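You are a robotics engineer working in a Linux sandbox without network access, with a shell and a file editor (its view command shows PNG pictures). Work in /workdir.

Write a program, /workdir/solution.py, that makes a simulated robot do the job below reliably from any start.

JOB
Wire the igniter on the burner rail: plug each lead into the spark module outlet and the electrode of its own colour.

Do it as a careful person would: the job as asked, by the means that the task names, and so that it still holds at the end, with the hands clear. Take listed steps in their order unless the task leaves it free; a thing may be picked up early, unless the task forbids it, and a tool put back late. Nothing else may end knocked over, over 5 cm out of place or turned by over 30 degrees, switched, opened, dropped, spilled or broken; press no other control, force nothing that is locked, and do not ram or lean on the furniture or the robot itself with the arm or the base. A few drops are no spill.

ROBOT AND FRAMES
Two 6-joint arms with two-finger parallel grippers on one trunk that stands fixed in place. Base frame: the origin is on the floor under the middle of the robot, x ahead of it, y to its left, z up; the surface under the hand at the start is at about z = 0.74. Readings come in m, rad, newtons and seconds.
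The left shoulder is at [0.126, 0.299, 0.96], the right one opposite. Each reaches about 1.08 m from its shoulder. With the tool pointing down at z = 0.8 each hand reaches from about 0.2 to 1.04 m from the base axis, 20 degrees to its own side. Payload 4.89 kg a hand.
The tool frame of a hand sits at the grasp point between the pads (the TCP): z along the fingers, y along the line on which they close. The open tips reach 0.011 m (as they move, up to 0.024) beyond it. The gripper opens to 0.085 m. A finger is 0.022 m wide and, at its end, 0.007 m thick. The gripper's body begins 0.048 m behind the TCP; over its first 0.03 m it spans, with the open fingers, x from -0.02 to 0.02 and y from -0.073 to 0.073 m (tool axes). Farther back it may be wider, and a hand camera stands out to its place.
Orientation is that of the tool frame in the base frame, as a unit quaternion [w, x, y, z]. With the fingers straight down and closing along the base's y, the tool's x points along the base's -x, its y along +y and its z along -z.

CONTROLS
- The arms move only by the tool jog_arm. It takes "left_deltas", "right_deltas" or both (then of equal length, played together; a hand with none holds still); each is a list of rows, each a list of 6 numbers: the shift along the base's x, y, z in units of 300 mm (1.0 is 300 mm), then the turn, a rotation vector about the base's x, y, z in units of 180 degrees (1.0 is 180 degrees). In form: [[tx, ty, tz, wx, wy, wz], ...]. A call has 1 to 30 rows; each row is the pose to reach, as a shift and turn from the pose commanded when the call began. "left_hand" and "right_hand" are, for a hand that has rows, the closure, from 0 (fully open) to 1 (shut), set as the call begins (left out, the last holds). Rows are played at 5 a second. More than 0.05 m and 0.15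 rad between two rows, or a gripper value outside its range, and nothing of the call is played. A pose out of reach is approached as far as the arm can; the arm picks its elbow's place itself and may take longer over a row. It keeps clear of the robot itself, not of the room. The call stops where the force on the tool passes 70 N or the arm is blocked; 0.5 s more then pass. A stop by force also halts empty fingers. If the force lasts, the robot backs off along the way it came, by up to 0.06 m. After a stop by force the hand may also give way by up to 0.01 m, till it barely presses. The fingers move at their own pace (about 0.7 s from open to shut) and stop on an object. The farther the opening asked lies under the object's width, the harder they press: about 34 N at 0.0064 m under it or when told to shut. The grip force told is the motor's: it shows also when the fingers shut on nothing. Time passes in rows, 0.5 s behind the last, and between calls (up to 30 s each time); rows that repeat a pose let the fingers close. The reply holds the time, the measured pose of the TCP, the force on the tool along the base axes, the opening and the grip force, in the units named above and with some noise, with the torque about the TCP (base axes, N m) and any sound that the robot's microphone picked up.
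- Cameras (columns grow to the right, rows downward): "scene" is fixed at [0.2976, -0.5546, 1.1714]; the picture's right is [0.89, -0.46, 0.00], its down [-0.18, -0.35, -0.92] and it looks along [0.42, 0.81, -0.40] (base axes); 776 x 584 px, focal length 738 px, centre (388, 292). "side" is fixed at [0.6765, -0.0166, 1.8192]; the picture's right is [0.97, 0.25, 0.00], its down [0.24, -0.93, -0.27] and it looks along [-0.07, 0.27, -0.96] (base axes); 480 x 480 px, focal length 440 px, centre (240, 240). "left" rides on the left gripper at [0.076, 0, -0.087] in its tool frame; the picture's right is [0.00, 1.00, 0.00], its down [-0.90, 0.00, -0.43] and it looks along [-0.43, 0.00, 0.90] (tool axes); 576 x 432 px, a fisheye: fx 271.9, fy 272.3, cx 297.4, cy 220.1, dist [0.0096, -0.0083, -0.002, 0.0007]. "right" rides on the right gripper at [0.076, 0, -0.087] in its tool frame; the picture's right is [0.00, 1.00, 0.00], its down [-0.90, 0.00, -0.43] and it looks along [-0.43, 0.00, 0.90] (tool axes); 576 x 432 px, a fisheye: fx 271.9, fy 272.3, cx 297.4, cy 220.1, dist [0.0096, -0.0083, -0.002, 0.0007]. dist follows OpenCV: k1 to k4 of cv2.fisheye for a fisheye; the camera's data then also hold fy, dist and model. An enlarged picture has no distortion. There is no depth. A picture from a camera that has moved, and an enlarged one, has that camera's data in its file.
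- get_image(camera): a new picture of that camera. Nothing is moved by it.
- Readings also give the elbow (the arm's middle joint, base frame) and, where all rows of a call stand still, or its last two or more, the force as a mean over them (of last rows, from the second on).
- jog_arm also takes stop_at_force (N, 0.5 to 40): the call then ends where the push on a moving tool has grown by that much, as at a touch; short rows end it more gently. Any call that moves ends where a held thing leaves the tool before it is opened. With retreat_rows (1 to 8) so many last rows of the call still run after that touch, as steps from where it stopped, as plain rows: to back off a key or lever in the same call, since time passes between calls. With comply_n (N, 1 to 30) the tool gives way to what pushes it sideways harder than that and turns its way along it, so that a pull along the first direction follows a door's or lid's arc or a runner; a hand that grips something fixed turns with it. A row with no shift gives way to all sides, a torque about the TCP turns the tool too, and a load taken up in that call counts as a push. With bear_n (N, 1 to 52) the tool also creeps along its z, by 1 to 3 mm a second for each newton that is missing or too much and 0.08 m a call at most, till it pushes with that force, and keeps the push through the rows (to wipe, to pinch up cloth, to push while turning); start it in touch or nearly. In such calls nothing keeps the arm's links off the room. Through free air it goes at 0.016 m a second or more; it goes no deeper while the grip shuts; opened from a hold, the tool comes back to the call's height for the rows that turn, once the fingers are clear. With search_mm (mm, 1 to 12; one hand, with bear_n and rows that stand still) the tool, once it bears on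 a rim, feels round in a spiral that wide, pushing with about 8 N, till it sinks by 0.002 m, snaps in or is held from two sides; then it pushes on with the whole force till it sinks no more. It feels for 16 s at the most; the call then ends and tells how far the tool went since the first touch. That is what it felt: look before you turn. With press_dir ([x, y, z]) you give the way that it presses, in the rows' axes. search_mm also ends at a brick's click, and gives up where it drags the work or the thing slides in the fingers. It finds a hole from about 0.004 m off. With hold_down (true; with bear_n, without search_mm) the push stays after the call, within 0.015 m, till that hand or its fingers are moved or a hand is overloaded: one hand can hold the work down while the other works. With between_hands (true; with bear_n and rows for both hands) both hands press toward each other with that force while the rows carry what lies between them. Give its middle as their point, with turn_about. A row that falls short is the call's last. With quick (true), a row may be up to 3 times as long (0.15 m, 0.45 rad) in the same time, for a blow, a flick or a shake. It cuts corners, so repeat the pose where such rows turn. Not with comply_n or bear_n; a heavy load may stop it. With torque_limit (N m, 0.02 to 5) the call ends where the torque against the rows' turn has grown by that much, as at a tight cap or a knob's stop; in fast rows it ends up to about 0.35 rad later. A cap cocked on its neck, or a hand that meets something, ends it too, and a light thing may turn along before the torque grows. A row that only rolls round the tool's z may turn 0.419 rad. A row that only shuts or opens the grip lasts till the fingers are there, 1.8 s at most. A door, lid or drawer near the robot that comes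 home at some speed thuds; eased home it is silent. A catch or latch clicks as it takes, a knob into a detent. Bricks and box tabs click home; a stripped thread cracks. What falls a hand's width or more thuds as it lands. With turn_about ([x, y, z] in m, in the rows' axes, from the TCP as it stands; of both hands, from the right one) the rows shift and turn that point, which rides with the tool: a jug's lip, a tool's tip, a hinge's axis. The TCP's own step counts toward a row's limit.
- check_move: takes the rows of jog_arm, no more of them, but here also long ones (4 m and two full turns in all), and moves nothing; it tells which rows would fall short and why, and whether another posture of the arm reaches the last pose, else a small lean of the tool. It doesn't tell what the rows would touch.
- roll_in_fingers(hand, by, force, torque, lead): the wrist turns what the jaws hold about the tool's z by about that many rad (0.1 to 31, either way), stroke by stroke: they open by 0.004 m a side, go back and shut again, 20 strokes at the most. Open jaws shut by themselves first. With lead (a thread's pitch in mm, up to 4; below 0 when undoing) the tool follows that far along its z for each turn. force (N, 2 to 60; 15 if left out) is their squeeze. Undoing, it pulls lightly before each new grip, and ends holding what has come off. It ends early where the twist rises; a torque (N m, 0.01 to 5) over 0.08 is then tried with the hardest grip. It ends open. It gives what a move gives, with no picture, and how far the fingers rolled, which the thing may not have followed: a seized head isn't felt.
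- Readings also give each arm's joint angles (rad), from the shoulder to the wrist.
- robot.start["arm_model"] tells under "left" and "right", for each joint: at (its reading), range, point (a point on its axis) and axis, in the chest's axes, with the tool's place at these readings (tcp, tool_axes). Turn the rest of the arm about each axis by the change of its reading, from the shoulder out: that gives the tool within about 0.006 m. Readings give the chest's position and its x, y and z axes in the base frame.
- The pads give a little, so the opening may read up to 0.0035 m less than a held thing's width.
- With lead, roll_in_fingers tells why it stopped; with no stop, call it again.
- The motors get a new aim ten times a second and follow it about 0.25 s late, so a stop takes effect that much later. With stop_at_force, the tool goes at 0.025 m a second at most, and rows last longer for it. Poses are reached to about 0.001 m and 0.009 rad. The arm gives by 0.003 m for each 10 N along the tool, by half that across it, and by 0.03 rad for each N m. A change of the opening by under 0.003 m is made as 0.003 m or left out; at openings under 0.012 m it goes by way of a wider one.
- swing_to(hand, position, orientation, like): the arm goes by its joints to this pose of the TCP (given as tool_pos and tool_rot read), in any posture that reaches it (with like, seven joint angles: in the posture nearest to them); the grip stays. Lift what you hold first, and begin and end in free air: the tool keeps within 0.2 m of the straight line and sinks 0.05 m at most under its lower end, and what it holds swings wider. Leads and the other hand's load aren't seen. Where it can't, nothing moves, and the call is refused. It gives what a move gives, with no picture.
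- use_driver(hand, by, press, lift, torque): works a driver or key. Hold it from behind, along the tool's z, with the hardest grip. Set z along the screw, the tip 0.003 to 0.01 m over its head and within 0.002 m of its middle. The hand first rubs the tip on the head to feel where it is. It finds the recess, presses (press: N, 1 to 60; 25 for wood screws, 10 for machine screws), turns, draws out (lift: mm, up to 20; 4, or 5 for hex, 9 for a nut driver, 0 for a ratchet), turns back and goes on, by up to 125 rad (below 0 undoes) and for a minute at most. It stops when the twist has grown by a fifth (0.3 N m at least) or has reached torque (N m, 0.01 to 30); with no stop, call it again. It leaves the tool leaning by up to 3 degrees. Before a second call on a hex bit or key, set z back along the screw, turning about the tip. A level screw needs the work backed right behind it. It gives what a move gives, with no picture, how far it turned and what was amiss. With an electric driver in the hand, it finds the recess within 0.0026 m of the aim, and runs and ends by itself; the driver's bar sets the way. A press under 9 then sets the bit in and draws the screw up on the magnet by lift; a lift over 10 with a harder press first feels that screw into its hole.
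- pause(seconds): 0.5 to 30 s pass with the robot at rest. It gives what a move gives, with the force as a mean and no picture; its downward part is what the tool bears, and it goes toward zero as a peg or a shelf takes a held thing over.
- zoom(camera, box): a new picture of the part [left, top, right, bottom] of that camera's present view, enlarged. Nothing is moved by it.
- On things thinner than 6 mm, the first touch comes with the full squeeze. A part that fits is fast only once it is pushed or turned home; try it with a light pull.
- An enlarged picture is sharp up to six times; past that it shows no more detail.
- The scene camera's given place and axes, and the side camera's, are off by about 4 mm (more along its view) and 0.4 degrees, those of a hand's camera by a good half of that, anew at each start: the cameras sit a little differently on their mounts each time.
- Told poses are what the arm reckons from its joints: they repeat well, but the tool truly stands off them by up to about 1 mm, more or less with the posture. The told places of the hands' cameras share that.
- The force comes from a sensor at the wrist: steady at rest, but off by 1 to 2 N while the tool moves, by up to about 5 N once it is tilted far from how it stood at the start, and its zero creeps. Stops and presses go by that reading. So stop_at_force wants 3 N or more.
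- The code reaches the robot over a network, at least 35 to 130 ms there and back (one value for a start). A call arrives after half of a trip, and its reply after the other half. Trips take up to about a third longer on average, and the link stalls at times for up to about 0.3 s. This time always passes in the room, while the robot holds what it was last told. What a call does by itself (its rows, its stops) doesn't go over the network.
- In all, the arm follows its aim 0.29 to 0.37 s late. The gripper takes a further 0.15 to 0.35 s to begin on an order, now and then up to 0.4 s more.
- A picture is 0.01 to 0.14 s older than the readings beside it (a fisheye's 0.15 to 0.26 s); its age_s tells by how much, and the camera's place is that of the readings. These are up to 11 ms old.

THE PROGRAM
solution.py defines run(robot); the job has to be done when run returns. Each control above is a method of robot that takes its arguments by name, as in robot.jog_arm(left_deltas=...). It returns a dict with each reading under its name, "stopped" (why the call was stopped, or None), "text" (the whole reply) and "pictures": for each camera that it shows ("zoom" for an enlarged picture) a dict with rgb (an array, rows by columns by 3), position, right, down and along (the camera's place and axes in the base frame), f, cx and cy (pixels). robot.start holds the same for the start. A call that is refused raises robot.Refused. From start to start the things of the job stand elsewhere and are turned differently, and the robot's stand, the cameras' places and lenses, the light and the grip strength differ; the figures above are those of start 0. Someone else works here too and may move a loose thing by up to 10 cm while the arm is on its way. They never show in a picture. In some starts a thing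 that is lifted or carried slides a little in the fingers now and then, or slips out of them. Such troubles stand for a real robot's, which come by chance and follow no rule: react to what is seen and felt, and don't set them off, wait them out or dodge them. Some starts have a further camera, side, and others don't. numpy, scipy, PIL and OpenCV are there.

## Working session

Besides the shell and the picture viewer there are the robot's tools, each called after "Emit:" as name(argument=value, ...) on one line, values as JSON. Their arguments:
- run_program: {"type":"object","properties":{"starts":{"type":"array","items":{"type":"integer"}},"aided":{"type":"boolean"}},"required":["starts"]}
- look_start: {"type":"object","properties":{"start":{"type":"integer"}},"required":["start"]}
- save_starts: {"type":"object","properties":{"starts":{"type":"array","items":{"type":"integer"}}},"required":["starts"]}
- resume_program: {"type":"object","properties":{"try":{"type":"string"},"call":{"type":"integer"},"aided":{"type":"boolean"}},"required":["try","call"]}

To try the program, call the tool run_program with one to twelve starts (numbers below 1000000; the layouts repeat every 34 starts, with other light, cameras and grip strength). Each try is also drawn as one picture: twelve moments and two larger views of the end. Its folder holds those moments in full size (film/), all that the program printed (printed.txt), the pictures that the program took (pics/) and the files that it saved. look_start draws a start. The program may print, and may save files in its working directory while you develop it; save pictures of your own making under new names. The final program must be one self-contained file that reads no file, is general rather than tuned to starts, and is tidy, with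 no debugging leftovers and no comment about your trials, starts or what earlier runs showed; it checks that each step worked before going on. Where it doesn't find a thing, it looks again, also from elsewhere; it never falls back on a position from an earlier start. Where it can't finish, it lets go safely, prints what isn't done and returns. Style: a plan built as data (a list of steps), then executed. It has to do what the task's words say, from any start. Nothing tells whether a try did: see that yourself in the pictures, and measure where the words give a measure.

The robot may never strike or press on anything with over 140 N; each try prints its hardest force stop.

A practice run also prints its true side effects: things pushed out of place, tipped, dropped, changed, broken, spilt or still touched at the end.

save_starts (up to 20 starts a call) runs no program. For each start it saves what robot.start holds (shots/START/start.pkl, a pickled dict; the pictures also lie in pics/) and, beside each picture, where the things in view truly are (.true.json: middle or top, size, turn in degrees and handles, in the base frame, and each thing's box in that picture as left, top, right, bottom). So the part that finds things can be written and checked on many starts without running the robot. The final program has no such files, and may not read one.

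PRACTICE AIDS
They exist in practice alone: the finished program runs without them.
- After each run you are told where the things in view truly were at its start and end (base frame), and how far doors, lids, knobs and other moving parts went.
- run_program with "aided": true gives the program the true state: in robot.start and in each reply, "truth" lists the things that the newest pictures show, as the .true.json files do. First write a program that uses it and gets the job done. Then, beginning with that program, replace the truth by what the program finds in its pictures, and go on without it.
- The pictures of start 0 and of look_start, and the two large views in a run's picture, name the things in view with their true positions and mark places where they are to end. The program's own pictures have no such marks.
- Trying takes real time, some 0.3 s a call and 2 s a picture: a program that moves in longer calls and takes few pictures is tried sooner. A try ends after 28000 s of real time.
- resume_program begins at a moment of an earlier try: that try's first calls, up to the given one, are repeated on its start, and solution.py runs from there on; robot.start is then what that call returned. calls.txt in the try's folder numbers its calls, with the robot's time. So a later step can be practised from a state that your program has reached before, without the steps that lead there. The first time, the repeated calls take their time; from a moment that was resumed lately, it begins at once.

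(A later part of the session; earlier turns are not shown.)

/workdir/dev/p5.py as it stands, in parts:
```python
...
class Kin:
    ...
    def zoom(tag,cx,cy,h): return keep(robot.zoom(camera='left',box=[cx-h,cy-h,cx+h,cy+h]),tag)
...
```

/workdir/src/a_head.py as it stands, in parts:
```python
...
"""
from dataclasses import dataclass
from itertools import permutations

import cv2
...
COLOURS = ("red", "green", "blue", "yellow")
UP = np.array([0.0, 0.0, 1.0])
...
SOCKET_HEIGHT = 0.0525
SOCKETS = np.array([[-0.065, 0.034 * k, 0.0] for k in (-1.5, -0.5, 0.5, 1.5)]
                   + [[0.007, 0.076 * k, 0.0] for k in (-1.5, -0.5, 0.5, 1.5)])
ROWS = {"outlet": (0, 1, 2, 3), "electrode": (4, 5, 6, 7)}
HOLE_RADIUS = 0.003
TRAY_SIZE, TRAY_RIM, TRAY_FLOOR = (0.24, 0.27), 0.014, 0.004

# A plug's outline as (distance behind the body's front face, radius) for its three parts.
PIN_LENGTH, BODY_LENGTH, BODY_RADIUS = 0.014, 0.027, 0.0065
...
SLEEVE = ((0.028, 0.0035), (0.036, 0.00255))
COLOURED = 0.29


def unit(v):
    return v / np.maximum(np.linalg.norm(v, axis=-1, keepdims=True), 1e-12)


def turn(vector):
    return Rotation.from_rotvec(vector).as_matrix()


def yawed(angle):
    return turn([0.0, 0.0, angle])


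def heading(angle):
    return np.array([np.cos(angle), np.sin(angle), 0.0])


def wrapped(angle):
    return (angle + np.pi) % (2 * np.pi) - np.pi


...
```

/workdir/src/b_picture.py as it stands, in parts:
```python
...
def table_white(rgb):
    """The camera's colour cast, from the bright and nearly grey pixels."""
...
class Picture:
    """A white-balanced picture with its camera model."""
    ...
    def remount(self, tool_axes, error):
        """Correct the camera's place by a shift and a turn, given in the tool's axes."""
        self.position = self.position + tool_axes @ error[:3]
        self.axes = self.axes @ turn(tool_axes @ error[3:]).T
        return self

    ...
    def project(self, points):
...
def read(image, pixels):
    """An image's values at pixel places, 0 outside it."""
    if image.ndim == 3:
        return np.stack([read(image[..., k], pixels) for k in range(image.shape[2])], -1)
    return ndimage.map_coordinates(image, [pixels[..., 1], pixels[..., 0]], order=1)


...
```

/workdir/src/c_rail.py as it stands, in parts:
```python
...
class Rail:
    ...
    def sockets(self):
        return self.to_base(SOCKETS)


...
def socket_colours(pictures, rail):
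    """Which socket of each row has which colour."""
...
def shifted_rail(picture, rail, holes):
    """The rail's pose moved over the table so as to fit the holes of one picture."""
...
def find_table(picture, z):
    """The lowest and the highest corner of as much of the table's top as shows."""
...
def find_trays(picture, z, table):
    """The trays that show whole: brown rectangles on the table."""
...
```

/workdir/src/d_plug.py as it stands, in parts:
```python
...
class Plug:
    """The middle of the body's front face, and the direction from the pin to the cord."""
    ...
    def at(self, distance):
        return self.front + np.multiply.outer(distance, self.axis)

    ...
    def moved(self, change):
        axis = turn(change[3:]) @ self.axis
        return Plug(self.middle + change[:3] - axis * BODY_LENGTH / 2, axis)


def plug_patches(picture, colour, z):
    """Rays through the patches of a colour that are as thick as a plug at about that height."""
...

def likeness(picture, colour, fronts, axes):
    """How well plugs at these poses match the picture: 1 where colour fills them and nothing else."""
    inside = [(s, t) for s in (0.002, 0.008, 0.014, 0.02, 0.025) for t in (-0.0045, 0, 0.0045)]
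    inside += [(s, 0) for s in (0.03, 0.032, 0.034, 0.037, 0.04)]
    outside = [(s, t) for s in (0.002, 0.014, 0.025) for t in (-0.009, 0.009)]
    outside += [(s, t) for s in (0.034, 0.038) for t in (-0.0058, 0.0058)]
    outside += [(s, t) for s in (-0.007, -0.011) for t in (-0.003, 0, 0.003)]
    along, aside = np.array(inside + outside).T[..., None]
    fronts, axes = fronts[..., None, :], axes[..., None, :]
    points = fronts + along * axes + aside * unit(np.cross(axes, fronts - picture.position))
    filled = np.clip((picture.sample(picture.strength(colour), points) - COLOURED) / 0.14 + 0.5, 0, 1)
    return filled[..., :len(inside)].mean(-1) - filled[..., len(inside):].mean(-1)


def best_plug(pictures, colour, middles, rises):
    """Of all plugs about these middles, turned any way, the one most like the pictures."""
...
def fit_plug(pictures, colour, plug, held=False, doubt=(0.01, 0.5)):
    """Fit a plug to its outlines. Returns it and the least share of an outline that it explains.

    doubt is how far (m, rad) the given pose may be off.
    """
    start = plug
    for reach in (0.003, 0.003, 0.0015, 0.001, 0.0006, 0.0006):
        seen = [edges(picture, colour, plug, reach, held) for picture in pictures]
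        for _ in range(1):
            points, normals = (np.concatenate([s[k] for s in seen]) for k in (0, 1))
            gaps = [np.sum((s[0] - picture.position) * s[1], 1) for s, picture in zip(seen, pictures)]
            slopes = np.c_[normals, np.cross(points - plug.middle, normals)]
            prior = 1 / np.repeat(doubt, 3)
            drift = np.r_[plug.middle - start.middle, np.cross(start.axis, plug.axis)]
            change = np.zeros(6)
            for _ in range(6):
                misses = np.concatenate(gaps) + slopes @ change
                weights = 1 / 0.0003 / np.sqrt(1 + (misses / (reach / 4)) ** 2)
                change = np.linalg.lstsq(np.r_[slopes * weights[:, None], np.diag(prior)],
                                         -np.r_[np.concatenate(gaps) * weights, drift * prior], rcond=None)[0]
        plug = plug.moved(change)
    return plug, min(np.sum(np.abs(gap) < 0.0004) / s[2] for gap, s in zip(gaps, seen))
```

```bash
cd /workdir && cat > src/e_arm.py <<'EOF'


# ---------------------------------------------------------------- the arm

class Trouble(Exception):
    """A step did not work out."""


@dataclass
class Pose:
    """A place of the TCP. The fingers lean by pitch from straight down towards the heading yaw."""
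    position: np.ndarray
    yaw: float
    pitch: float

    @cached_property
    def axes(self):
        return yawed(self.yaw) @ turn([0.0, -self.pitch, 0.0]) * [-1.0, 1.0, -1.0]

    def shifted(self, shift):
        return Pose(self.position + shift, self.yaw, self.pitch)

    def at_height(self, z):
        return self.shifted((z - self.position[2]) * UP)

    def blend(self, goal, share):
        return Pose(self.position + share * (goal.position - self.position),
                    self.yaw + share * (goal.yaw - self.yaw), self.pitch + share * (goal.pitch - self.pitch))

    def way_to(self, goal, step=0.04, angle=0.13):
        turning = np.hypot(goal.yaw - self.yaw, goal.pitch - self.pitch)
        count = int(max(np.linalg.norm(goal.position - self.position) / step, turning / angle)) + 1
        return [self.blend(goal, k / count) for k in range(1, count + 1)]

    def to_base(self, plug):
        return Plug(self.position + self.axes @ plug.front, self.axes @ plug.axis)

    def to_tool(self, plug):
        return Plug((plug.front - self.position) @ self.axes, plug.axis @ self.axes)


class Arm:
    def __init__(self, robot, side):
        self.robot, self.side, self.reply = robot, side, robot.start
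        model = robot.start["arm_model"][side]
        chest, chest_axes = np.array(robot.start["chest position"]), np.array(robot.start["chest axes"])
        self.turning = [k for k, (low, high) in enumerate(model["range"]) if high > low]
        self.zero, self.limits, points, axes = (np.array(model[key])[self.turning]
                                                for key in ("at", "range", "point", "axis"))
        self.points = chest + np.r_[points, [model["tcp"]]] @ chest_axes
        self.joint_axes = unit(axes @ chest_axes)
        self.tool_axes = (np.array(model["tool_axes"]) @ chest_axes).T
        self.trust_readings()

    def reading(self, name):
        return np.array(self.reply[f"{self.side}_{name}"])

    @property
    def measured(self):
        return self.reading("tool_pos"), Rotation.from_quat(np.roll(self.reading("tool_rot"), -1)).as_matrix()

    @property
    def gap(self):
        return float(self.reading("finger_gap"))

    def trust_readings(self):
        position, self.axes = self.measured
        yaw = np.arctan2(-self.axes[0, 1], self.axes[1, 1])
        self.pose = self.unwound(Pose(position, yaw, np.arctan2(-self.axes[2, 0], -self.axes[2, 2])))

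    def unwound(self, pose):
        """The same pose with its yaw within half a turn of the arm's own bearing."""
        x, y, _ = pose.position - self.points[1]
        bearing = np.arctan2(y, x)
        return Pose(pose.position, bearing + wrapped(pose.yaw - bearing), pose.pitch)

    def chain(self, angles):
        """The joints' points with the TCP, the joints' axes and the tool's axes."""
        total, points, axes = np.eye(3), [self.points[0]], []
        turns = turn(self.joint_axes * (angles - self.zero)[:, None])
        for axis, link, own in zip(self.joint_axes, np.diff(self.points, axis=0), turns):
            axes.append(total @ axis)
            total = total @ own
            points.append(points[-1] + total @ link)
        return np.array(points), np.array(axes), total @ self.tool_axes

    def joints_at(self, goal):
        """Where the joints are once the arm has gone to a pose, or None if it is out of easy reach."""
        angles = self.reading("joint angles")[self.turning]
        way = self.pose.way_to(self.unwound(goal), 0.06, 0.25)
        for pose in way + way[-1:] * 6:
            points, axes, tool_axes = self.chain(angles)
            miss = np.r_[pose.position - points[-1], 0.3 * Rotation.from_matrix(pose.axes @ tool_axes.T).as_rotvec()]
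            slopes = np.c_[np.cross(axes, points[-1] - points[:-1]), 0.3 * axes].T
            change = np.linalg.solve(slopes.T @ slopes + 1e-4 * np.eye(len(angles)), slopes.T @ miss)
            angles = np.clip(angles + np.clip(change, -0.4, 0.4), *(self.limits + [0.05, -0.05]).T)
        return points if np.linalg.norm(miss) < 0.0005 and angles[2] > 0.3 else None

    def jog(self, rows, opening=None, **options):
        if opening is not None:
            options[f"{self.side}_hand"] = 1 - opening / FULL_OPENING
        self.reply = self.robot.jog_arm(**{f"{self.side}_deltas": np.array(rows).tolist()}, **options)
        return not self.reply["stopped"]

    def move(self, goal, opening=None, guard=None, rest=0, step=0.04):
        """Go straight to a pose and stay for rest rows. False if a push of guard N or the like stops it."""
        way = self.pose.way_to(self.unwound(goal), step)
        way += way[-1:] * rest
        options = {"stop_at_force": guard} if guard else {}
        for first in range(0, len(way), 22):
            part = way[first:first + 22]
            rows = [np.r_[(pose.position - self.pose.position) / 0.3,
                          Rotation.from_matrix(pose.axes @ self.axes.T).as_rotvec() / np.pi] for pose in part]
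            if not self.jog(rows, opening, **options):
                self.trust_readings()
                return False
            self.pose, self.axes = part[-1], part[-1].axes
        if np.linalg.norm(self.measured[0] - self.pose.position) > (0.002 if rest else 0.015):
            self.trust_readings()
        return True

    def grip(self, opening):
        self.jog(np.zeros((1, 6)), opening)

    def press(self, force, search):
        """Press down, feeling round for a hole. Tells whether something snapped in."""
        self.jog(np.zeros((11, 6)), bear_n=force, search_mm=search, press_dir=[0, 0, -1])
        self.trust_readings()
        return "heard: snap" in self.reply["text"]


class Eye:
    """The camera on an arm's hand."""

    def __init__(self, arm):
        self.arm, self.white, self.error = arm, None, np.zeros(6)
        self.lens = Picture(arm.robot.start["pictures"][arm.side])
        position, axes = arm.measured
        self.lens.position, self.lens.axes = (self.lens.position - position) @ axes, self.lens.axes @ axes

    def viewpoint(self, target, distance, yaw, pitch, aside=0.0):
        """The pose that shows a point just clear of the fingers, aside of them by that slope."""
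        pose = Pose(target, yaw, pitch)
        return pose.shifted(-pose.axes @ (self.lens.position + distance * unit(np.array([-0.18, aside, 1.0]))))

    def develop(self, data):
        if self.white is None:
            self.white = table_white(data["rgb"])
        return Picture(data, self.white).remount(self.arm.measured[1], self.error)

    def whole(self):
        return self.develop(self.arm.robot.get_image(camera=self.arm.side)["pictures"][self.arm.side])

    def close(self, target, radius):
        """An enlarged picture of what lies within a radius of a point."""
        position, axes = self.arm.measured
        local = (target - position) @ axes
        half = np.clip(self.lens.focal[0] * np.arctan(radius / np.linalg.norm(local - self.lens.position)), 48, 150)
        middle = np.clip(self.lens.project(local), half, np.array(self.lens.rgb.shape[1::-1]) - half)
        box = [int(edge) for edge in np.r_[middle - half, middle + half]]
        return self.develop(self.arm.robot.zoom(camera=self.arm.side, box=box)["pictures"]["zoom"])
EOF
cat > src/f_bench.py <<'EOF'


# ---------------------------------------------------------------- what stands where, and how the hand fits in

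@cache
def hand_spheres(opening):
    """Spheres (x, y, z, radius) in the tool's axes that cover the gripper and its camera."""
    h = opening / 2
    half = [(x, h + y, FINGERTIP - 0.0015, 0.0015) for x in (-0.0095, -0.003, 0.003, 0.0095) for y in (0.0015, 0.006)]
    half += [(x, h + 0.0065, z, 0.007) for x in (-0.0045, 0.0045) for z in (0.012, 0.002, -0.008)]
    half += [(x, h + 0.011, -0.021, 0.012) for x in (-0.008, 0.008)]
    half += [(0, h + 0.024, -0.027, 0.012), (0, h + 0.032, -0.047, 0.014), (0, 0.052, -0.07, 0.02),
             (0, 0.015, -0.045, 0.022), (0, 0.02, -0.075, 0.028)]
    middle = [(0, 0, -0.105, 0.043), (0, 0, -0.145, 0.043), (0, 0, -0.19, 0.052), (0, 0, -0.242, 0.068),
              (0.082, 0, -0.099, 0.027), (0.055, 0, -0.11, 0.018)]
    return np.r_[half, np.multiply(half, (1, -1, 1, 1)), middle]


class Obstacles:
    """Boxes, each given as (middle, yaw, size)."""

    def __init__(self, boxes):
        self.middles, yaws, self.sizes = (np.array(column) for column in zip(*boxes))
        self.axes = turn(yaws[:, None] * UP)

    def distance(self, points):
        local = np.einsum("pbi,bij->pbj", points[:, None] - self.middles, self.axes)
        beyond = np.abs(local) - self.sizes / 2
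        return (np.linalg.norm(np.maximum(beyond, 0), axis=-1) + np.minimum(beyond.max(-1), 0)).min(1)

    def clearance(self, poses, opening):
        spheres = hand_spheres(opening)
        return min((self.distance(pose.position + spheres[:, :3] @ pose.axes.T) - spheres[:, 3]).min()
                   for pose in poses)


class Bench:
    """All that is known of the things on the table."""

    def __init__(self):
        self.rail, self.table, self.colours, self.trays = None, None, {}, []
        self.seated = set()
        self.loose = {colour: [] for colour in COLOURS}

    @property
    def height(self):
        return TABLE_HEIGHT if self.rail is None else self.rail.origin[2] - SOCKET_HEIGHT

    def socket(self, name):
        return self.rail.sockets[self.colours[name]]

    @property
    def open_sockets(self):
        return {name: index for name, index in self.colours.items() if name not in self.seated}

    def note_furniture(self, picture):
        seen = find_table(picture, self.height)
        if seen is not None:
            both = seen if self.table is None else np.r_[seen, self.table]
            self.table = np.array([both.min(0), both.max(0)])
            for tray in find_trays(picture, self.height, self.table):
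                self.trays = [old for old in self.trays if np.linalg.norm(old.middle - tray.middle) > 0.2] + [tray]

    def loose_plugs(self, picture, colour):
        """The plugs of a colour that a picture shows outside their sockets, roughly placed."""
        taken = [self.socket(name) + s * UP for name in self.seated if name[0] == colour for s in (0, 0.012, 0.024)]
        plugs = []
        for ray in plug_patches(picture, colour, self.height + 0.01):
            if all(np.linalg.norm(np.cross(point - picture.position, ray)) > 0.011 for point in taken):
                middles = along_ray(picture, ray, self.height + np.array([0.011, 0.025, 0.045]))
                score, plug = best_plug([picture], colour, middles, (0, 35, 60))
                if score > 0.62:
                    plugs.append((plug, ray))
        return plugs

    def obstacles(self, others=()):
        z, rail = self.height, self.rail
        boxes = [((0.0, 0.0, z - 0.5), 0.0, (4.0, 4.0, 1.0))]
        if rail is not None:
            parts = list(RAIL_PARTS) + [(SOCKETS[self.colours[name]] + 0.021 * UP, (0.013, 0.013, 0.042))
                                        for name in self.seated]
            boxes += [(rail.to_base(middle), rail.yaw, size) for middle, size in parts]
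        for tray in self.trays:
            boxes.append((tray.middle, tray.yaw, (*tray.size, 2 * TRAY_FLOOR)))
            for side in np.r_[np.eye(2), -np.eye(2)]:
                middle = tray.middle + yawed(tray.yaw)[:, :2] @ (side * (tray.size - TRAY_WALL) / 2)
                boxes.append((middle, tray.yaw, (*np.where(side, TRAY_WALL, tray.size), 2 * TRAY_RIM)))
        boxes += [(plug.middle, plug.yaw, (BODY_LENGTH, 2 * BODY_RADIUS, 2 * BODY_RADIUS)) for plug in others]
        return Obstacles(boxes)

    def within_walls(self, joints):
        """Walls may stand at the table's far edge and at its sides, so the wrist keeps within them."""
        if self.table is None:
            return True
        (_, right), (far, left) = self.table
        x, y, _ = joints[3:].T
        return x.max() < far - WALL_MARGIN and right + WALL_MARGIN < y.min() and y.max() < left - WALL_MARGIN


@dataclass(frozen=True)
class Grasp:
    """A way to take a plug: the fingers lean back over its cord and reach by depth past its axis."""
    yaw: float
    lean: float
    depth: float
    opening: float

    def pose(self, plug):
        rise = np.arctan2(plug.axis[2], plug.axis @ heading(self.yaw))
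        across = np.cos(rise) * UP - np.sin(rise) * heading(self.yaw)
        tips = plug.at(0.004 + PAD * np.cos(self.lean)) + across * (PAD * abs(np.sin(self.lean)) - self.depth)
        pose = Pose(tips, self.yaw, rise - self.lean)
        return pose.shifted(-FINGERTIP * pose.axes[:, 2])


def placing(held, point, yaw, rise):
    """The pose that puts a held plug's front at a point, with its axis at that rise."""
    pose = Pose(point, yaw, rise - np.arctan2(-held.axis[2], -held.axis[0]))
    return pose.shifted(-pose.axes @ held.front)


def nominal_hold(lean):
    plug = Plug(np.zeros(3), heading(0.0))
    return Grasp(0.0, lean, GRASP_DEPTHS[1], 0.0).pose(plug).to_tool(plug)
EOF
python - <<'EOF'
import numpy as np
# convention check: lying plug, axis +x, pitch=-a  -> axis in tool axes
from scipy.spatial.transform import Rotation as R
for a in (20,45):
    p=-np.radians(a); A=R.from_rotvec([0,-p,0]).as_matrix()*[-1,1,-1]; ax=np.array([1,0,0])@A
    print(a,ax,np.degrees(np.arctan2(-ax[2],-ax[0])))
EOF
```

```text
20 [-0.93969262  0.         -0.34202014] 19.999999999999996
45 [-0.70710678  0.         -0.70710678] 45.00000000000001
```

```bash
cd /workdir && python - <<'EOF'
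s=open('src/a_head.py').read()
s=s.replace("from itertools import permutations\n","from functools import cache, cached_property\nfrom itertools import permutations, product\n")
s=s.replace("TRAY_SIZE, TRAY_RIM, TRAY_FLOOR = (0.24, 0.27), 0.014, 0.004\n",
'''RAIL_PARTS = ([((0.0, 0.0, -0.0445), (0.2, 0.31, 0.016)), ((-0.07, 0.0, -0.02), (0.046, 0.142, 0.04))]
              + [((x, y, -0.02), (width, width, 0.04)) for x, width in ((0.007, 0.02), (0.06, 0.05))
                 for y in SOCKETS[4:, 1]])
TRAY_SIZE, TRAY_RIM, TRAY_WALL, TRAY_FLOOR = (0.24, 0.27), 0.014, 0.007, 0.004
''')
s=s.replace("COLOURED = 0.29\n",'''COLOURED = 0.29

# The gripper: its pads' half width, and how far their tips reach past the TCP when nearly shut.
FULL_OPENING, PAD, FINGERTIP = 0.085, 0.011, 0.0237
OPENINGS = (0.03, 0.022)
GRASP_DEPTHS = (0.007, 0.0052, 0.0035)
LEANS = np.radians((45, 50, 40, 35, 30, 25, 20, 10, 0, -15, -30))
SIDE_TURNS = (0.0, 0.35, -0.35, 0.7, -0.7, 1.05, -1.05)

CRUISE = 0.17  # height over the table at which the TCP passes over all cords
HOVER = 0.06  # height of a carried pin over the sockets
WALL_MARGIN = 0.04
PARKING = np.array([0.38, -0.45, 1.1])
''')
open('src/a_head.py','w').write(s)
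s=open('src/d_plug.py').read()
s=s.replace('''    @property
    def tip(self):
        return self.at(-PIN_LENGTH)
''','''    @property
    def yaw(self):
        return np.arctan2(self.axis[1], self.axis[0])
''')
s=s.replace('''def likeness(picture, colour, fronts, axes):''','''def along_ray(picture, ray, heights):
    return picture.position + ray * ((heights - picture.position[2]) / ray[2])[:, None]


def likeness(picture, colour, fronts, axes):''')
old=s[s.index("        for _ in range(1):"):s.index("        plug = plug.moved(change)")]
new=''.join(l[4:]+'\n' for l in old.split('\n')[1:-1])
s=s.replace(old,new)
open('src/d_plug.py','w').write(s)
EOF
cat > src/g_job.py <<'EOF'


# ---------------------------------------------------------------- the job

class Job:
    def __init__(self, robot):
        self.robot = robot
        self.arm = Arm(robot, "left")
        self.eye = Eye(self.arm)
        self.bench = Bench()
        self.order = list(COLOURS)
        self.held = None

    # -------- moving and looking

    def reaches(self, pose):
        joints = self.arm.joints_at(pose)
        return joints is not None and self.bench.within_walls(joints)

    def ease(self, goal, guard=8, rest=0):
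        """Go slowly to a pose, and no farther once something holds the hand back."""
        if not self.arm.move(goal, guard=guard, rest=rest):
            raise Trouble(self.arm.reply["stopped"])

    def travel(self, goal, opening=None):
        """Go to a pose by way of the free air over the cords."""
        level = self.bench.height + CRUISE
        if self.arm.pose.position[2] < level - 0.01:
            self.ease(self.arm.pose.at_height(level))
        for pose in [goal.at_height(level)] * bool(goal.position[2] < level - 0.01) + [goal]:
            if not self.arm.move(pose, opening, rest=2 * (pose is goal)):
                raise Trouble(self.arm.reply["stopped"])

    def look(self, target, distance, ways):
        """Aim the camera at a point in the first of the ways (yaw, pitch, aside) that is in reach."""
        for way in ways:
            pose = self.eye.viewpoint(np.asarray(target), distance, *way)
            if self.reaches(pose):
                return self.travel(pose)
        raise Trouble("no view of the place is in reach")

    def overview(self, spot, distance):
        self.look(spot, distance, product((0.0, 0.5, -0.5), (-0.1, 0.15, 0.4)))
        picture = self.eye.whole()
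        self.bench.note_furniture(picture)
        return picture

    def rail_views(self, ways):
        """Enlarged pictures of the sockets, each with the tool's axes."""
        rail, views = self.bench.rail, []
        middle = rail.sockets.mean(0)
        for yaw, pitch in ways:
            self.look(middle, 0.25, [(rail.yaw + yaw, pitch * share) for share in (1, 0.6, 0.2, -0.3)])
            views.append((self.eye.close(middle, 0.14), self.arm.measured[1]))
        return views

    # -------- taking stock

    def park(self):
        idle = Arm(self.robot, "right")
        if not idle.move(Pose(PARKING, 0.0, 0.0)):
            raise Trouble("the right hand did not get out of the way")

    def survey_rail(self):
        """Find the sockets and their colours, and with them how the camera truly sits on the hand."""
        bench, z = self.bench, self.bench.height + SOCKET_HEIGHT
        votes, hint = max((find_rail(Picture(data), z) for data in self.robot.start["pictures"].values()),
                          key=lambda found: found[0])
        spots = [hint.origin] if votes > 4 else []
        for spot in spots + [(x, y, z) for x in (0.7, 0.55) for y in (0.3, 0.55, 0.05)]:
            with suppress(Trouble):
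                votes, rail = find_rail(self.overview(spot, 0.4), z)
                if votes < 5.5:
                    continue
                bench.rail = rail
                views = self.rail_views([(0.0, -0.5), (1.4, 0.35), (0.0, 0.7), (-1.4, 0.35)])
                colours = socket_colours([picture for picture, _ in views], rail)
                views = [(picture, axes, find_holes(picture, rail, colours, 0.009)) for picture, axes in views]
                if len(colours) == len(SOCKETS) and min(len(holes) for _, _, holes in views) >= 3:
                    rail, error, misses = fit_rail_and_mount(views, rail)
                    if np.percentile(misses, 80) < 0.001:
                        bench.rail, bench.colours, self.eye.error = rail, colours, error
                        return
        raise Trouble("the burner rail was not found")

    def survey_leads(self):
        """Look to both sides of the rail, and put the leads in order: side by side, the inner one first."""
        bench = self.bench
        for side in (-0.3, 0.3):
            with suppress(Trouble):
                self.look_for_plugs(bench.rail.to_base((-0.03, side, -0.04)))

        def rank(colour):
            places = [plug.middle for plug in bench.loose[colour]] or [bench.rail.origin]
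            aside = (np.mean(places, axis=0) - bench.rail.origin) @ heading(bench.rail.yaw + np.pi / 2)
            return aside <= 0, abs(aside)

        self.order.sort(key=rank)

    def look_for_plugs(self, spot):
        picture = self.overview(spot, 0.34)
        seen = {colour: self.bench.loose_plugs(picture, colour) for colour in COLOURS}
        self.bench.loose.update({colour: plugs for colour, plugs in seen.items() if plugs})
        return seen

    # -------- taking a plug

    def locate(self, name):
        """Find the loose plug nearest to a socket. Returns it, two pictures of it and the plugs about it."""
        bench, colour, socket = self.bench, name[0], self.bench.socket(name)
        spots = [plug.middle for plug in bench.loose[colour]]
        spots = [socket + (spot - socket) * min(1, 0.3 / np.linalg.norm(spot - socket)) for spot in spots[:1]]
        spots += [bench.rail.to_base((x, y, -0.04)) for x in (-0.06, 0.1) for y in (0.0, 0.28, -0.28)]
        for spot in spots:
            with suppress(Trouble):
                seen = self.look_for_plugs(spot)
                if seen[colour]:
                    rough = min(seen[colour], key=lambda plug: np.linalg.norm(plug.middle - socket))
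                    others = [plug for plugs in seen.values() for plug in plugs if plug is not rough]
                    return *self.measure(colour, rough), others
        raise Trouble("no loose plug of this colour was found")

    def measure(self, colour, rough):
        """A plug's true pose, from where the camera is and from one side of the plug."""
        first = self.eye.close(rough.middle, 0.05)
        ray = unit(rough.middle - first.position)
        aside = -0.55 if ray @ heading(rough.yaw + np.pi / 2) > 0 else 0.55
        self.look(rough.middle, 0.29, [(yaw, pitch, side) for yaw in (rough.yaw, 0.0) for pitch in (-0.1, 0.2)
                                       for side in (aside, -aside)])
        pictures = [first, self.eye.close(rough.middle, 0.055)]
        middles = along_ray(first, ray, self.bench.height + np.arange(0.005, 0.085, 0.003))
        score, plug = best_plug(pictures, colour, middles, range(-20, 91, 10))
        plug, share = fit_plug(pictures, colour, plug)
        if score < 0.55 or share < 0.35:
            raise Trouble("the plug did not show clearly")
        return plug, pictures

    def way_in(self, held, name):
        """A yaw at which a plug held like this can go into its socket, or None."""
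        obstacles = self.bench.obstacles()
        for yaw in self.bench.rail.yaw + np.array(SIDE_TURNS):
            home = placing(held, self.bench.socket(name), yaw, np.pi / 2)
            if 0.4 < home.pitch < 1.3 and obstacles.clearance([home], OPENINGS[1]) > 0 \
                    and self.reaches(home) and self.reaches(home.shifted((HOVER + PIN_LENGTH) * UP)):
                return yaw
        return None

    def choose_grasp(self, plug, name, others, failed):
        """The best grasp that has room; one that also lets the plug go in comes first."""
        fits = cache(lambda lean: self.way_in(nominal_hold(lean), name) is not None)
        yaws = [plug.yaw + d for d in (0.0, 0.17, -0.17)] + [self.bench.rail.yaw + d for d in SIDE_TURNS]
        obstacles, options = self.bench.obstacles(others), []
        for yaw, lean, depth, opening in product(yaws, LEANS, GRASP_DEPTHS, OPENINGS):
            grasp, skew = Grasp(yaw, lean, depth, opening), abs(plug.axis @ heading(yaw + np.pi / 2))
            if skew < 0.18 and -0.95 < grasp.pose(plug).pitch < 1.3:
                room = obstacles.clearance([grasp.pose(plug)], opening)
                cost = 3 * abs(lean - 0.82) + 5 * skew + 500 * (GRASP_DEPTHS[0] - depth) + 100 * (OPENINGS[0] - opening)
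                cost += (20 - 2000 * room) * (room < 0.0005) + 10 * (not fits(lean))
                cost += 3 * sum(abs(lean - old.lean) < 0.2 and opening == old.opening for old in failed)
                options.append((cost, grasp))
        for _, grasp in sorted(options, key=lambda option: option[0]):
            if all(self.reaches(grasp.pose(plug).shifted(lift * UP)) for lift in (0.0, CRUISE)):
                return grasp
        raise Trouble("the plug lies out of reach")

    def take(self, name, failed):
        colour, arm = name[0], self.arm
        plug, pictures, others = self.locate(name)
        grasp = self.choose_grasp(plug, name, others, failed)
        failed.append(grasp)
        self.travel(grasp.pose(plug).shifted(0.06 * UP), grasp.opening)
        last = self.eye.close(plug.middle, 0.04)
        if likeness(last, colour, plug.front, plug.axis) < 0.4:
            raise Trouble("the plug has moved")
        plug, _ = fit_plug([pictures[1], last], colour, plug, doubt=(0.002, 0.05))
        pose = grasp.pose(plug)
        arm.move(pose, guard=4, step=0.01)
        if arm.measured[0][2] > pose.position[2] + 0.003:
            raise Trouble("the fingers met something above the plug")
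        arm.grip(0.0)
        if abs(arm.gap - 2 * BODY_RADIUS) > 0.0015:
            raise Trouble(f"the fingers shut to {arm.gap:.4f} m, which is not a plug's width")
        self.held = arm.pose.to_tool(plug)
        self.bench.loose[colour] = [other for other in self.bench.loose[colour] if any(other is o for o in others)]

    def check_hold(self, colour):
        """See how the plug sits in the fingers now."""
        if self.arm.gap < BODY_RADIUS:
            raise Trouble("the plug has slipped out")
        pose = self.arm.pose
        plug = pose.to_base(self.held)
        picture = self.eye.close(plug.at(0.014), 0.032)
        fronts = plug.at(np.arange(-0.014, 0.0141, 0.001))[:, None] + np.outer((0, -0.0015, 0.0015), pose.axes[:, 1])
        scores = likeness(picture, colour, fronts, plug.axis)
        plug = Plug(fronts[scores > scores.max() - 0.03].mean(0), plug.axis)
        plug, share = fit_plug([picture], colour, plug, held=True, doubt=(0.003, 0.1))
        if share < 0.4:
            raise Trouble("the plug does not sit well in the fingers")
        self.held = pose.to_tool(plug)

    def carry(self, goal):
        """Lift the held plug, turn it on the first part of the way and bring it level to a pose."""
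        start, goal = self.arm.pose, self.arm.unwound(goal)
        obstacles, towards = self.bench.obstacles(), (goal.position - start.position) * [1, 1, 0]
        for lift in (0.05, 0.08, 0.11):
            lifted = start.shifted(lift * UP + 0.06 * towards)
            turned = goal.shifted(-0.7 * towards).at_height(max(goal.position[2] + 0.01, lifted.position[2]))
            if obstacles.clearance(lifted.way_to(turned, 0.01), 2 * BODY_RADIUS) > 0.02:
                break
        self.ease(lifted)
        self.ease(turned)
        self.ease(goal, rest=2)

    # -------- plugging in

    def aim(self, name):
        """The socket's place, checked against the holes that show from here."""
        bench = self.bench
        picture = self.eye.close(bench.socket(name), 0.08)
        holes = find_holes(picture, bench.rail, bench.open_sockets, 0.006)
        if holes:
            return shifted_rail(picture, bench.rail, holes).sockets[bench.colours[name]]
        return bench.socket(name)

    def plug_in(self, name):
        """Bring the held plug over its socket and push it home. False if it is held wrongly for that."""
        colour, arm = name[0], self.arm
        above = (HOVER + PIN_LENGTH) * UP
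        yaw = self.way_in(self.held, name)
        if yaw is None:
            return False
        self.carry(placing(self.held, self.bench.socket(name) + above, yaw, np.pi / 2))
        socket = self.aim(name)
        for force, search in ((20, 4), (24, 6), (28, 8)):
            self.check_hold(colour)
            yaw = self.way_in(self.held, name)
            if yaw is None:
                return False
            ready = placing(self.held, socket + (PIN_LENGTH + 0.004) * UP, yaw, np.pi / 2)
            self.ease(ready.at_height(max(arm.pose.position[2], ready.position[2])))
            arm.move(ready, guard=5, step=0.02)
            snapped = arm.press(force, search)
            if snapped and abs(arm.pose.to_base(self.held).front[2] - socket[2]) < 0.005:
                self.bench.seated.add(name)
                self.let_go(-0.1 * arm.pose.axes[:, 2])
                return True
            arm.move(ready.shifted(0.016 * UP), rest=2, step=0.005)
        raise Trouble("the plug would not snap in")

    def let_go(self, retreat):
        self.arm.grip(OPENINGS[1])
        self.held = None
        self.ease(self.arm.pose.shifted(retreat), guard=6)

    def lay_down(self, colour):
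        """Lay the held plug beside the rail, where there is room to take it well."""
        bench, rail = self.bench, self.bench.rail
        obstacles = bench.obstacles([plug for plugs in bench.loose.values() for plug in plugs])
        ends = [bench.socket(name) for name in bench.seated if name[0] == colour]
        z = TRAY_FLOOR + BODY_RADIUS + 0.004 - SOCKET_HEIGHT
        spots = [rail.to_base((x, side * y, z)) for x in (-0.08, -0.04, 0.0) for side in (1, -1)
                 for y in np.arange(0.18, 0.3, 0.01)]
        spots.sort(key=lambda spot: np.linalg.norm(spot - self.arm.pose.position))
        for spot, yaw in product(spots, rail.yaw + np.array(SIDE_TURNS[:3])):
            poses = [placing(held, spot, yaw, 0.0) for held in (self.held, nominal_hold(0.8))]
            if all(np.linalg.norm(spot - end) < 0.27 for end in ends) and obstacles.clearance(poses, 0.045) > 0 \
                    and obstacles.distance(spot + np.outer((-0.014, 0, 0.02, 0.04), heading(yaw))).min() > 0.009 \
                    and all(self.reaches(pose) for pose in poses):
                self.carry(poses[0].at_height(bench.height + CRUISE - 0.04))
                self.arm.move(poses[0].shifted(-0.008 * UP), guard=4, step=0.02)
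                bench.loose[colour] = [self.arm.pose.to_base(self.held)]
                return self.let_go(0.05 * UP)
        raise Trouble("there is no room to lay the plug down")

    def recover(self, colour):
        """Get the hand empty and free after something has gone wrong."""
        if self.held is not None:
            self.bench.loose[colour] = [self.arm.pose.to_base(self.held)]
            if self.arm.gap > BODY_RADIUS:
                with suppress(Trouble):
                    return self.lay_down(colour)
        with suppress(Trouble):
            self.let_go(0.03 * UP)

    def connect(self, colour, row):
        name, failed = (colour, row), []
        for _ in range(6):
            try:
                self.take(name, failed)
                if self.plug_in(name):
                    return
                self.lay_down(colour)
            except Trouble as trouble:
                print(f"{colour} {row}: {trouble}")
                if name in self.bench.seated:
                    return
                self.recover(colour)

    def wire(self, number, row):
        self.connect(self.order[number], row)

    # -------- finishing

    def inspect(self):
        """See that every plug still stands in its socket."""
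        pictures = [picture for picture, _ in self.rail_views([(0.0, 0.55), (0.0, -0.7), (0.6, 0.5)])]
        for name in sorted(self.bench.seated):
            if max(likeness(picture, name[0], self.bench.socket(name), UP, pin=False) for picture in pictures) < 0.6:
                self.bench.seated.remove(name)

    def mend(self):
        for _ in range(2):
            self.inspect()
            if not self.bench.open_sockets:
                return
            for name in sorted(self.bench.open_sockets, reverse=True):
                self.connect(*name)

    def withdraw(self):
        self.travel(Pose(np.array([0.45, 0.35, self.bench.height + 0.3]), 0.0, 0.0))


PLAN = ([(Job.park,), (Job.survey_rail,), (Job.survey_leads,)]
        + [(Job.wire, number, row) for number in range(len(COLOURS)) for row in ROWS]
        + [(Job.mend,)])


def run(robot):
    job = Job(robot)
    try:
        for step, *arguments in PLAN:
            step(job, *arguments)
    except (Trouble, robot.Refused) as trouble:
        print(f"Stopped early: {trouble}")
    with suppress(Trouble, robot.Refused):
        job.withdraw()
    missing = [f"{colour} {row}" for colour, row in product(COLOURS, ROWS) if (colour, row) not in job.bench.seated]
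    print("Not plugged in: " + ", ".join(missing) if missing else "All four leads are plugged in at both ends.")
EOF
python - <<'EOF'
import re
p='/workdir/src/'
s=open(p+'a_head.py').read().replace("from dataclasses","from contextlib import suppress\nfrom dataclasses"); open(p+'a_head.py','w').write(s)
s=open(p+'d_plug.py').read()
s=s.replace("def likeness(picture, colour, fronts, axes):","def likeness(picture, colour, fronts, axes, pin=True):")
s=s.replace("    outside += [(s, t) for s in (-0.007, -0.011) for t in (-0.003, 0, 0.003)]\n","    outside += [(s, t) for s in (-0.007, -0.011) for t in (-0.003, 0, 0.003) if pin]\n")
open(p+'d_plug.py','w').write(s)
s=open(p+'f_bench.py').read().replace("plugs.append((plug, ray))","plugs.append(plug)"); open(p+'f_bench.py','w').write(s)
EOF
cat > dev/hook.py <<'EOF'


# ======== development logging (not part of the final program)
import pickle as _pk, time as _tm
_F=open('dbg.txt','w',buffering=1); _PICS=[]; _S={'t':0.0,'truth':None,'tag':''}
def _r(v,n=4): return np.round(np.asarray(v,float),n).tolist()
def _w(*a): print('%6.1f'%_S['t'],*a,file=_F)
def _fmt(v):
    if isinstance(v,Plug): return 'Plug(c=%s yaw=%.0f rise=%.1f)'%(_r(v.at(0.011)),np.degrees(v.yaw),np.degrees(np.arcsin(np.clip(v.axis[2],-1,1))))
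    if isinstance(v,Pose): return 'Pose(%s %.0f %.0f)'%(_r(v.position),np.degrees(v.yaw),np.degrees(v.pitch))
    if isinstance(v,Grasp): return 'Grasp(yaw=%.0f lean=%.0f d=%.4f o=%.3f)'%(np.degrees(v.yaw),np.degrees(v.lean),v.depth,v.opening)
    if isinstance(v,Picture): return 'pic%d'%getattr(v,'n',-1)
    if isinstance(v,Rail): return 'Rail(%s %.1f)'%(_r(v.origin),np.degrees(v.yaw))
    if isinstance(v,(list,tuple)): return '['+', '.join(map(_fmt,v))+']' if len(v)<9 else '[..%d]'%len(v)
    if isinstance(v,dict): return '{'+', '.join('%s:%s'%(k,_fmt(x)) for k,x in v.items())+'}'
    if isinstance(v,np.ndarray): return str(_r(v)) if v.size<7 else 'arr(med %.4f max %.4f)'%(np.median(v),v.max())
    if isinstance(v,(float,np.floating)): return '%.3f'%v
    return str(v)
def _things():
    t=_S['truth']; return [] if t is None else t['things'] if isinstance(t,dict) else t
def _near(col,pl):
    T=[t for t in _things() if t['name']==col+' plug']
    if not T: return ''
    t=min(T,key=lambda t:np.linalg.norm(t['centre']-pl.middle)); return 'ERR %s rise_true %s'%(_r((pl.at(0.011)-t['centre'])*1000,1),90-t['tilt'])
class _Robot:
    def __init__(s,robot): s._r=robot; s.start=robot.start; s.Refused=robot.Refused
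    def __getattr__(s,name):
        def call(**k):
            r=getattr(s._r,name)(**k); _S['n']=_S.get('n',0)+1
            if r.get('clock') is not None: _S['t']=r['clock']
            if r.get('pictures') and r.get('truth') is not None: _S['truth']=r['truth']
            if name=='jog_arm':
                x=[l for l in r['text'].split('\n') if not l.startswith(('left_','right_','chest','clock','left joints'))]
                if x or 'stop_at_force' in k or 'left_hand' in k: _w('    jog#%d'%_S['n'],r['left_tool_pos'],'F',r['left_ft_force'],'gap',r['left_finger_gap'],r['left_grasp_force'],{a:b for a,b in k.items() if a in('stop_at_force','bear_n')},' | '.join(x)[:330])
            return r
        return call
def _wrap(owner,name,quiet=False,pre=False):
    f=getattr(owner,name) if not isinstance(owner,dict) else owner[name]
    def g(*a,**k):
        args=[x for x in a if not isinstance(x,(Job,Bench,Eye,Arm))]
        if pre: _S['tag']=name+' '+' '.join(_fmt(x) for x in args if isinstance(x,(str,tuple)))[:22]; _w('>',name,_fmt(args),'call',_S.get('n',0))
        try: out=f(*a,**k)
        except Trouble as e: _w('  !',name,'TROUBLE',e); raise
        if not quiet: _w('  ',name,_fmt(args)[:150] if not pre else '','->',_fmt(out),_near(a[1],out[0]) if name=='fit_plug' else '')
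        return out
    if isinstance(owner,dict): owner[name]=g
    else: setattr(owner,name,g)
for _n in ('fit_plug','shifted_rail'): _wrap(globals(),_n)
for _n in ('connect','take','measure','check_hold','aim','plug_in','lay_down','recover','inspect','let_go','overview','rail_views'):
    if hasattr(Job,_n): _wrap(Job,_n,quiet=_n not in('aim','plug_in'),pre=True)
for _n in ('choose_grasp','look_for_plugs'): _wrap(Job,_n)
_fm=fit_rail_and_mount
def fit_rail_and_mount(v,r):
    o=_fm(v,r); _w('   mount',[len(x[2]) for x in v],_fmt(o),[(t['centre'],t['yaw']) for t in _things() if t['name']=='burner rail']); return o
_fr=find_rail
def find_rail(*a):
    o=_fr(*a); _w('   find_rail',_fmt(o)); return o
_fh=find_holes
def find_holes(*a):
    o=_fh(*a); _w('   holes',list(o)); return o
_bp=best_plug
def best_plug(*a):
    o=_bp(*a)
    if len(a[0])>1: _w('   best_plug',_fmt(o))
    return o
_lk=likeness
def likeness(p,c,f,*a,**k):
    o=_lk(p,c,f,*a,**k)
    if np.ndim(o)==0: _w('   likeness',_fmt(p),c,'%.2f'%o)
    return o
_dv=Eye.develop
def _develop(self,data):
    p=_dv(self,data); p.n=len(_PICS)
    d=dict(data); d['rgb']=cv2.imencode('.png',data['rgb'])[1]
    _PICS.append(dict(tag=_S['tag'],pic=d,truth=_things(),tool=self.arm.measured,gap=self.arm.gap,white=self.white,error=self.error,t=_S['t'],held=None if _S['job'].held is None else (_S['job'].held.front,_S['job'].held.axis),rail=None if _S['job'].bench.rail is None else (_S['job'].bench.rail.origin,_S['job'].bench.rail.yaw),seated=set(_S['job'].bench.seated),colours=dict(_S['job'].bench.colours)))
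    return p
Eye.develop=_develop
_ji=Job.__init__
def _init(self,robot): _S['job']=self; _ji(self,robot)
Job.__init__=_init
_run=run
def run(robot):
    try: _run(_Robot(robot))
    finally:
        b=_S['job'].bench; _w('END table',_fmt(b.table),'trays',[(_r(t.middle),round(np.degrees(t.yaw))) for t in b.trays],'order',_S['job'].order,'sockets',{k:_r(b.socket(k)) for k in b.colours})
        _pk.dump(_PICS,open('log.pkl','wb'))
EOF
cat > build.sh <<'EOF'
#!/bin/sh
cd /workdir
if [ "$1" = final ]; then cat src/*.py > solution.py; else cat src/*.py dev/hook.py > solution.py; fi
python -m py_compile solution.py && wc -l solution.py
EOF
chmod +x build.sh; ./build.sh; python --version; grep -n "^def plug_patches" -B3 src/d_plug.py | head; head -c 300 src/c_rail.py | head -3;  head -3 src/d_plug.py src/b_picture.py
```

```text
1170 solution.py
Python 3.13.15
22-        return Plug(self.middle + change[:3] - axis * BODY_LENGTH / 2, axis)
23-
24-
25:def plug_patches(picture, colour, z):
# ---------------------------------------------------------------- finding the rail, table and trays

@dataclass
==> src/d_plug.py <==
# ---------------------------------------------------------------- finding plugs

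@dataclass

==> src/b_picture.py <==
# ---------------------------------------------------------------- pictures

def table_white(rgb):
```

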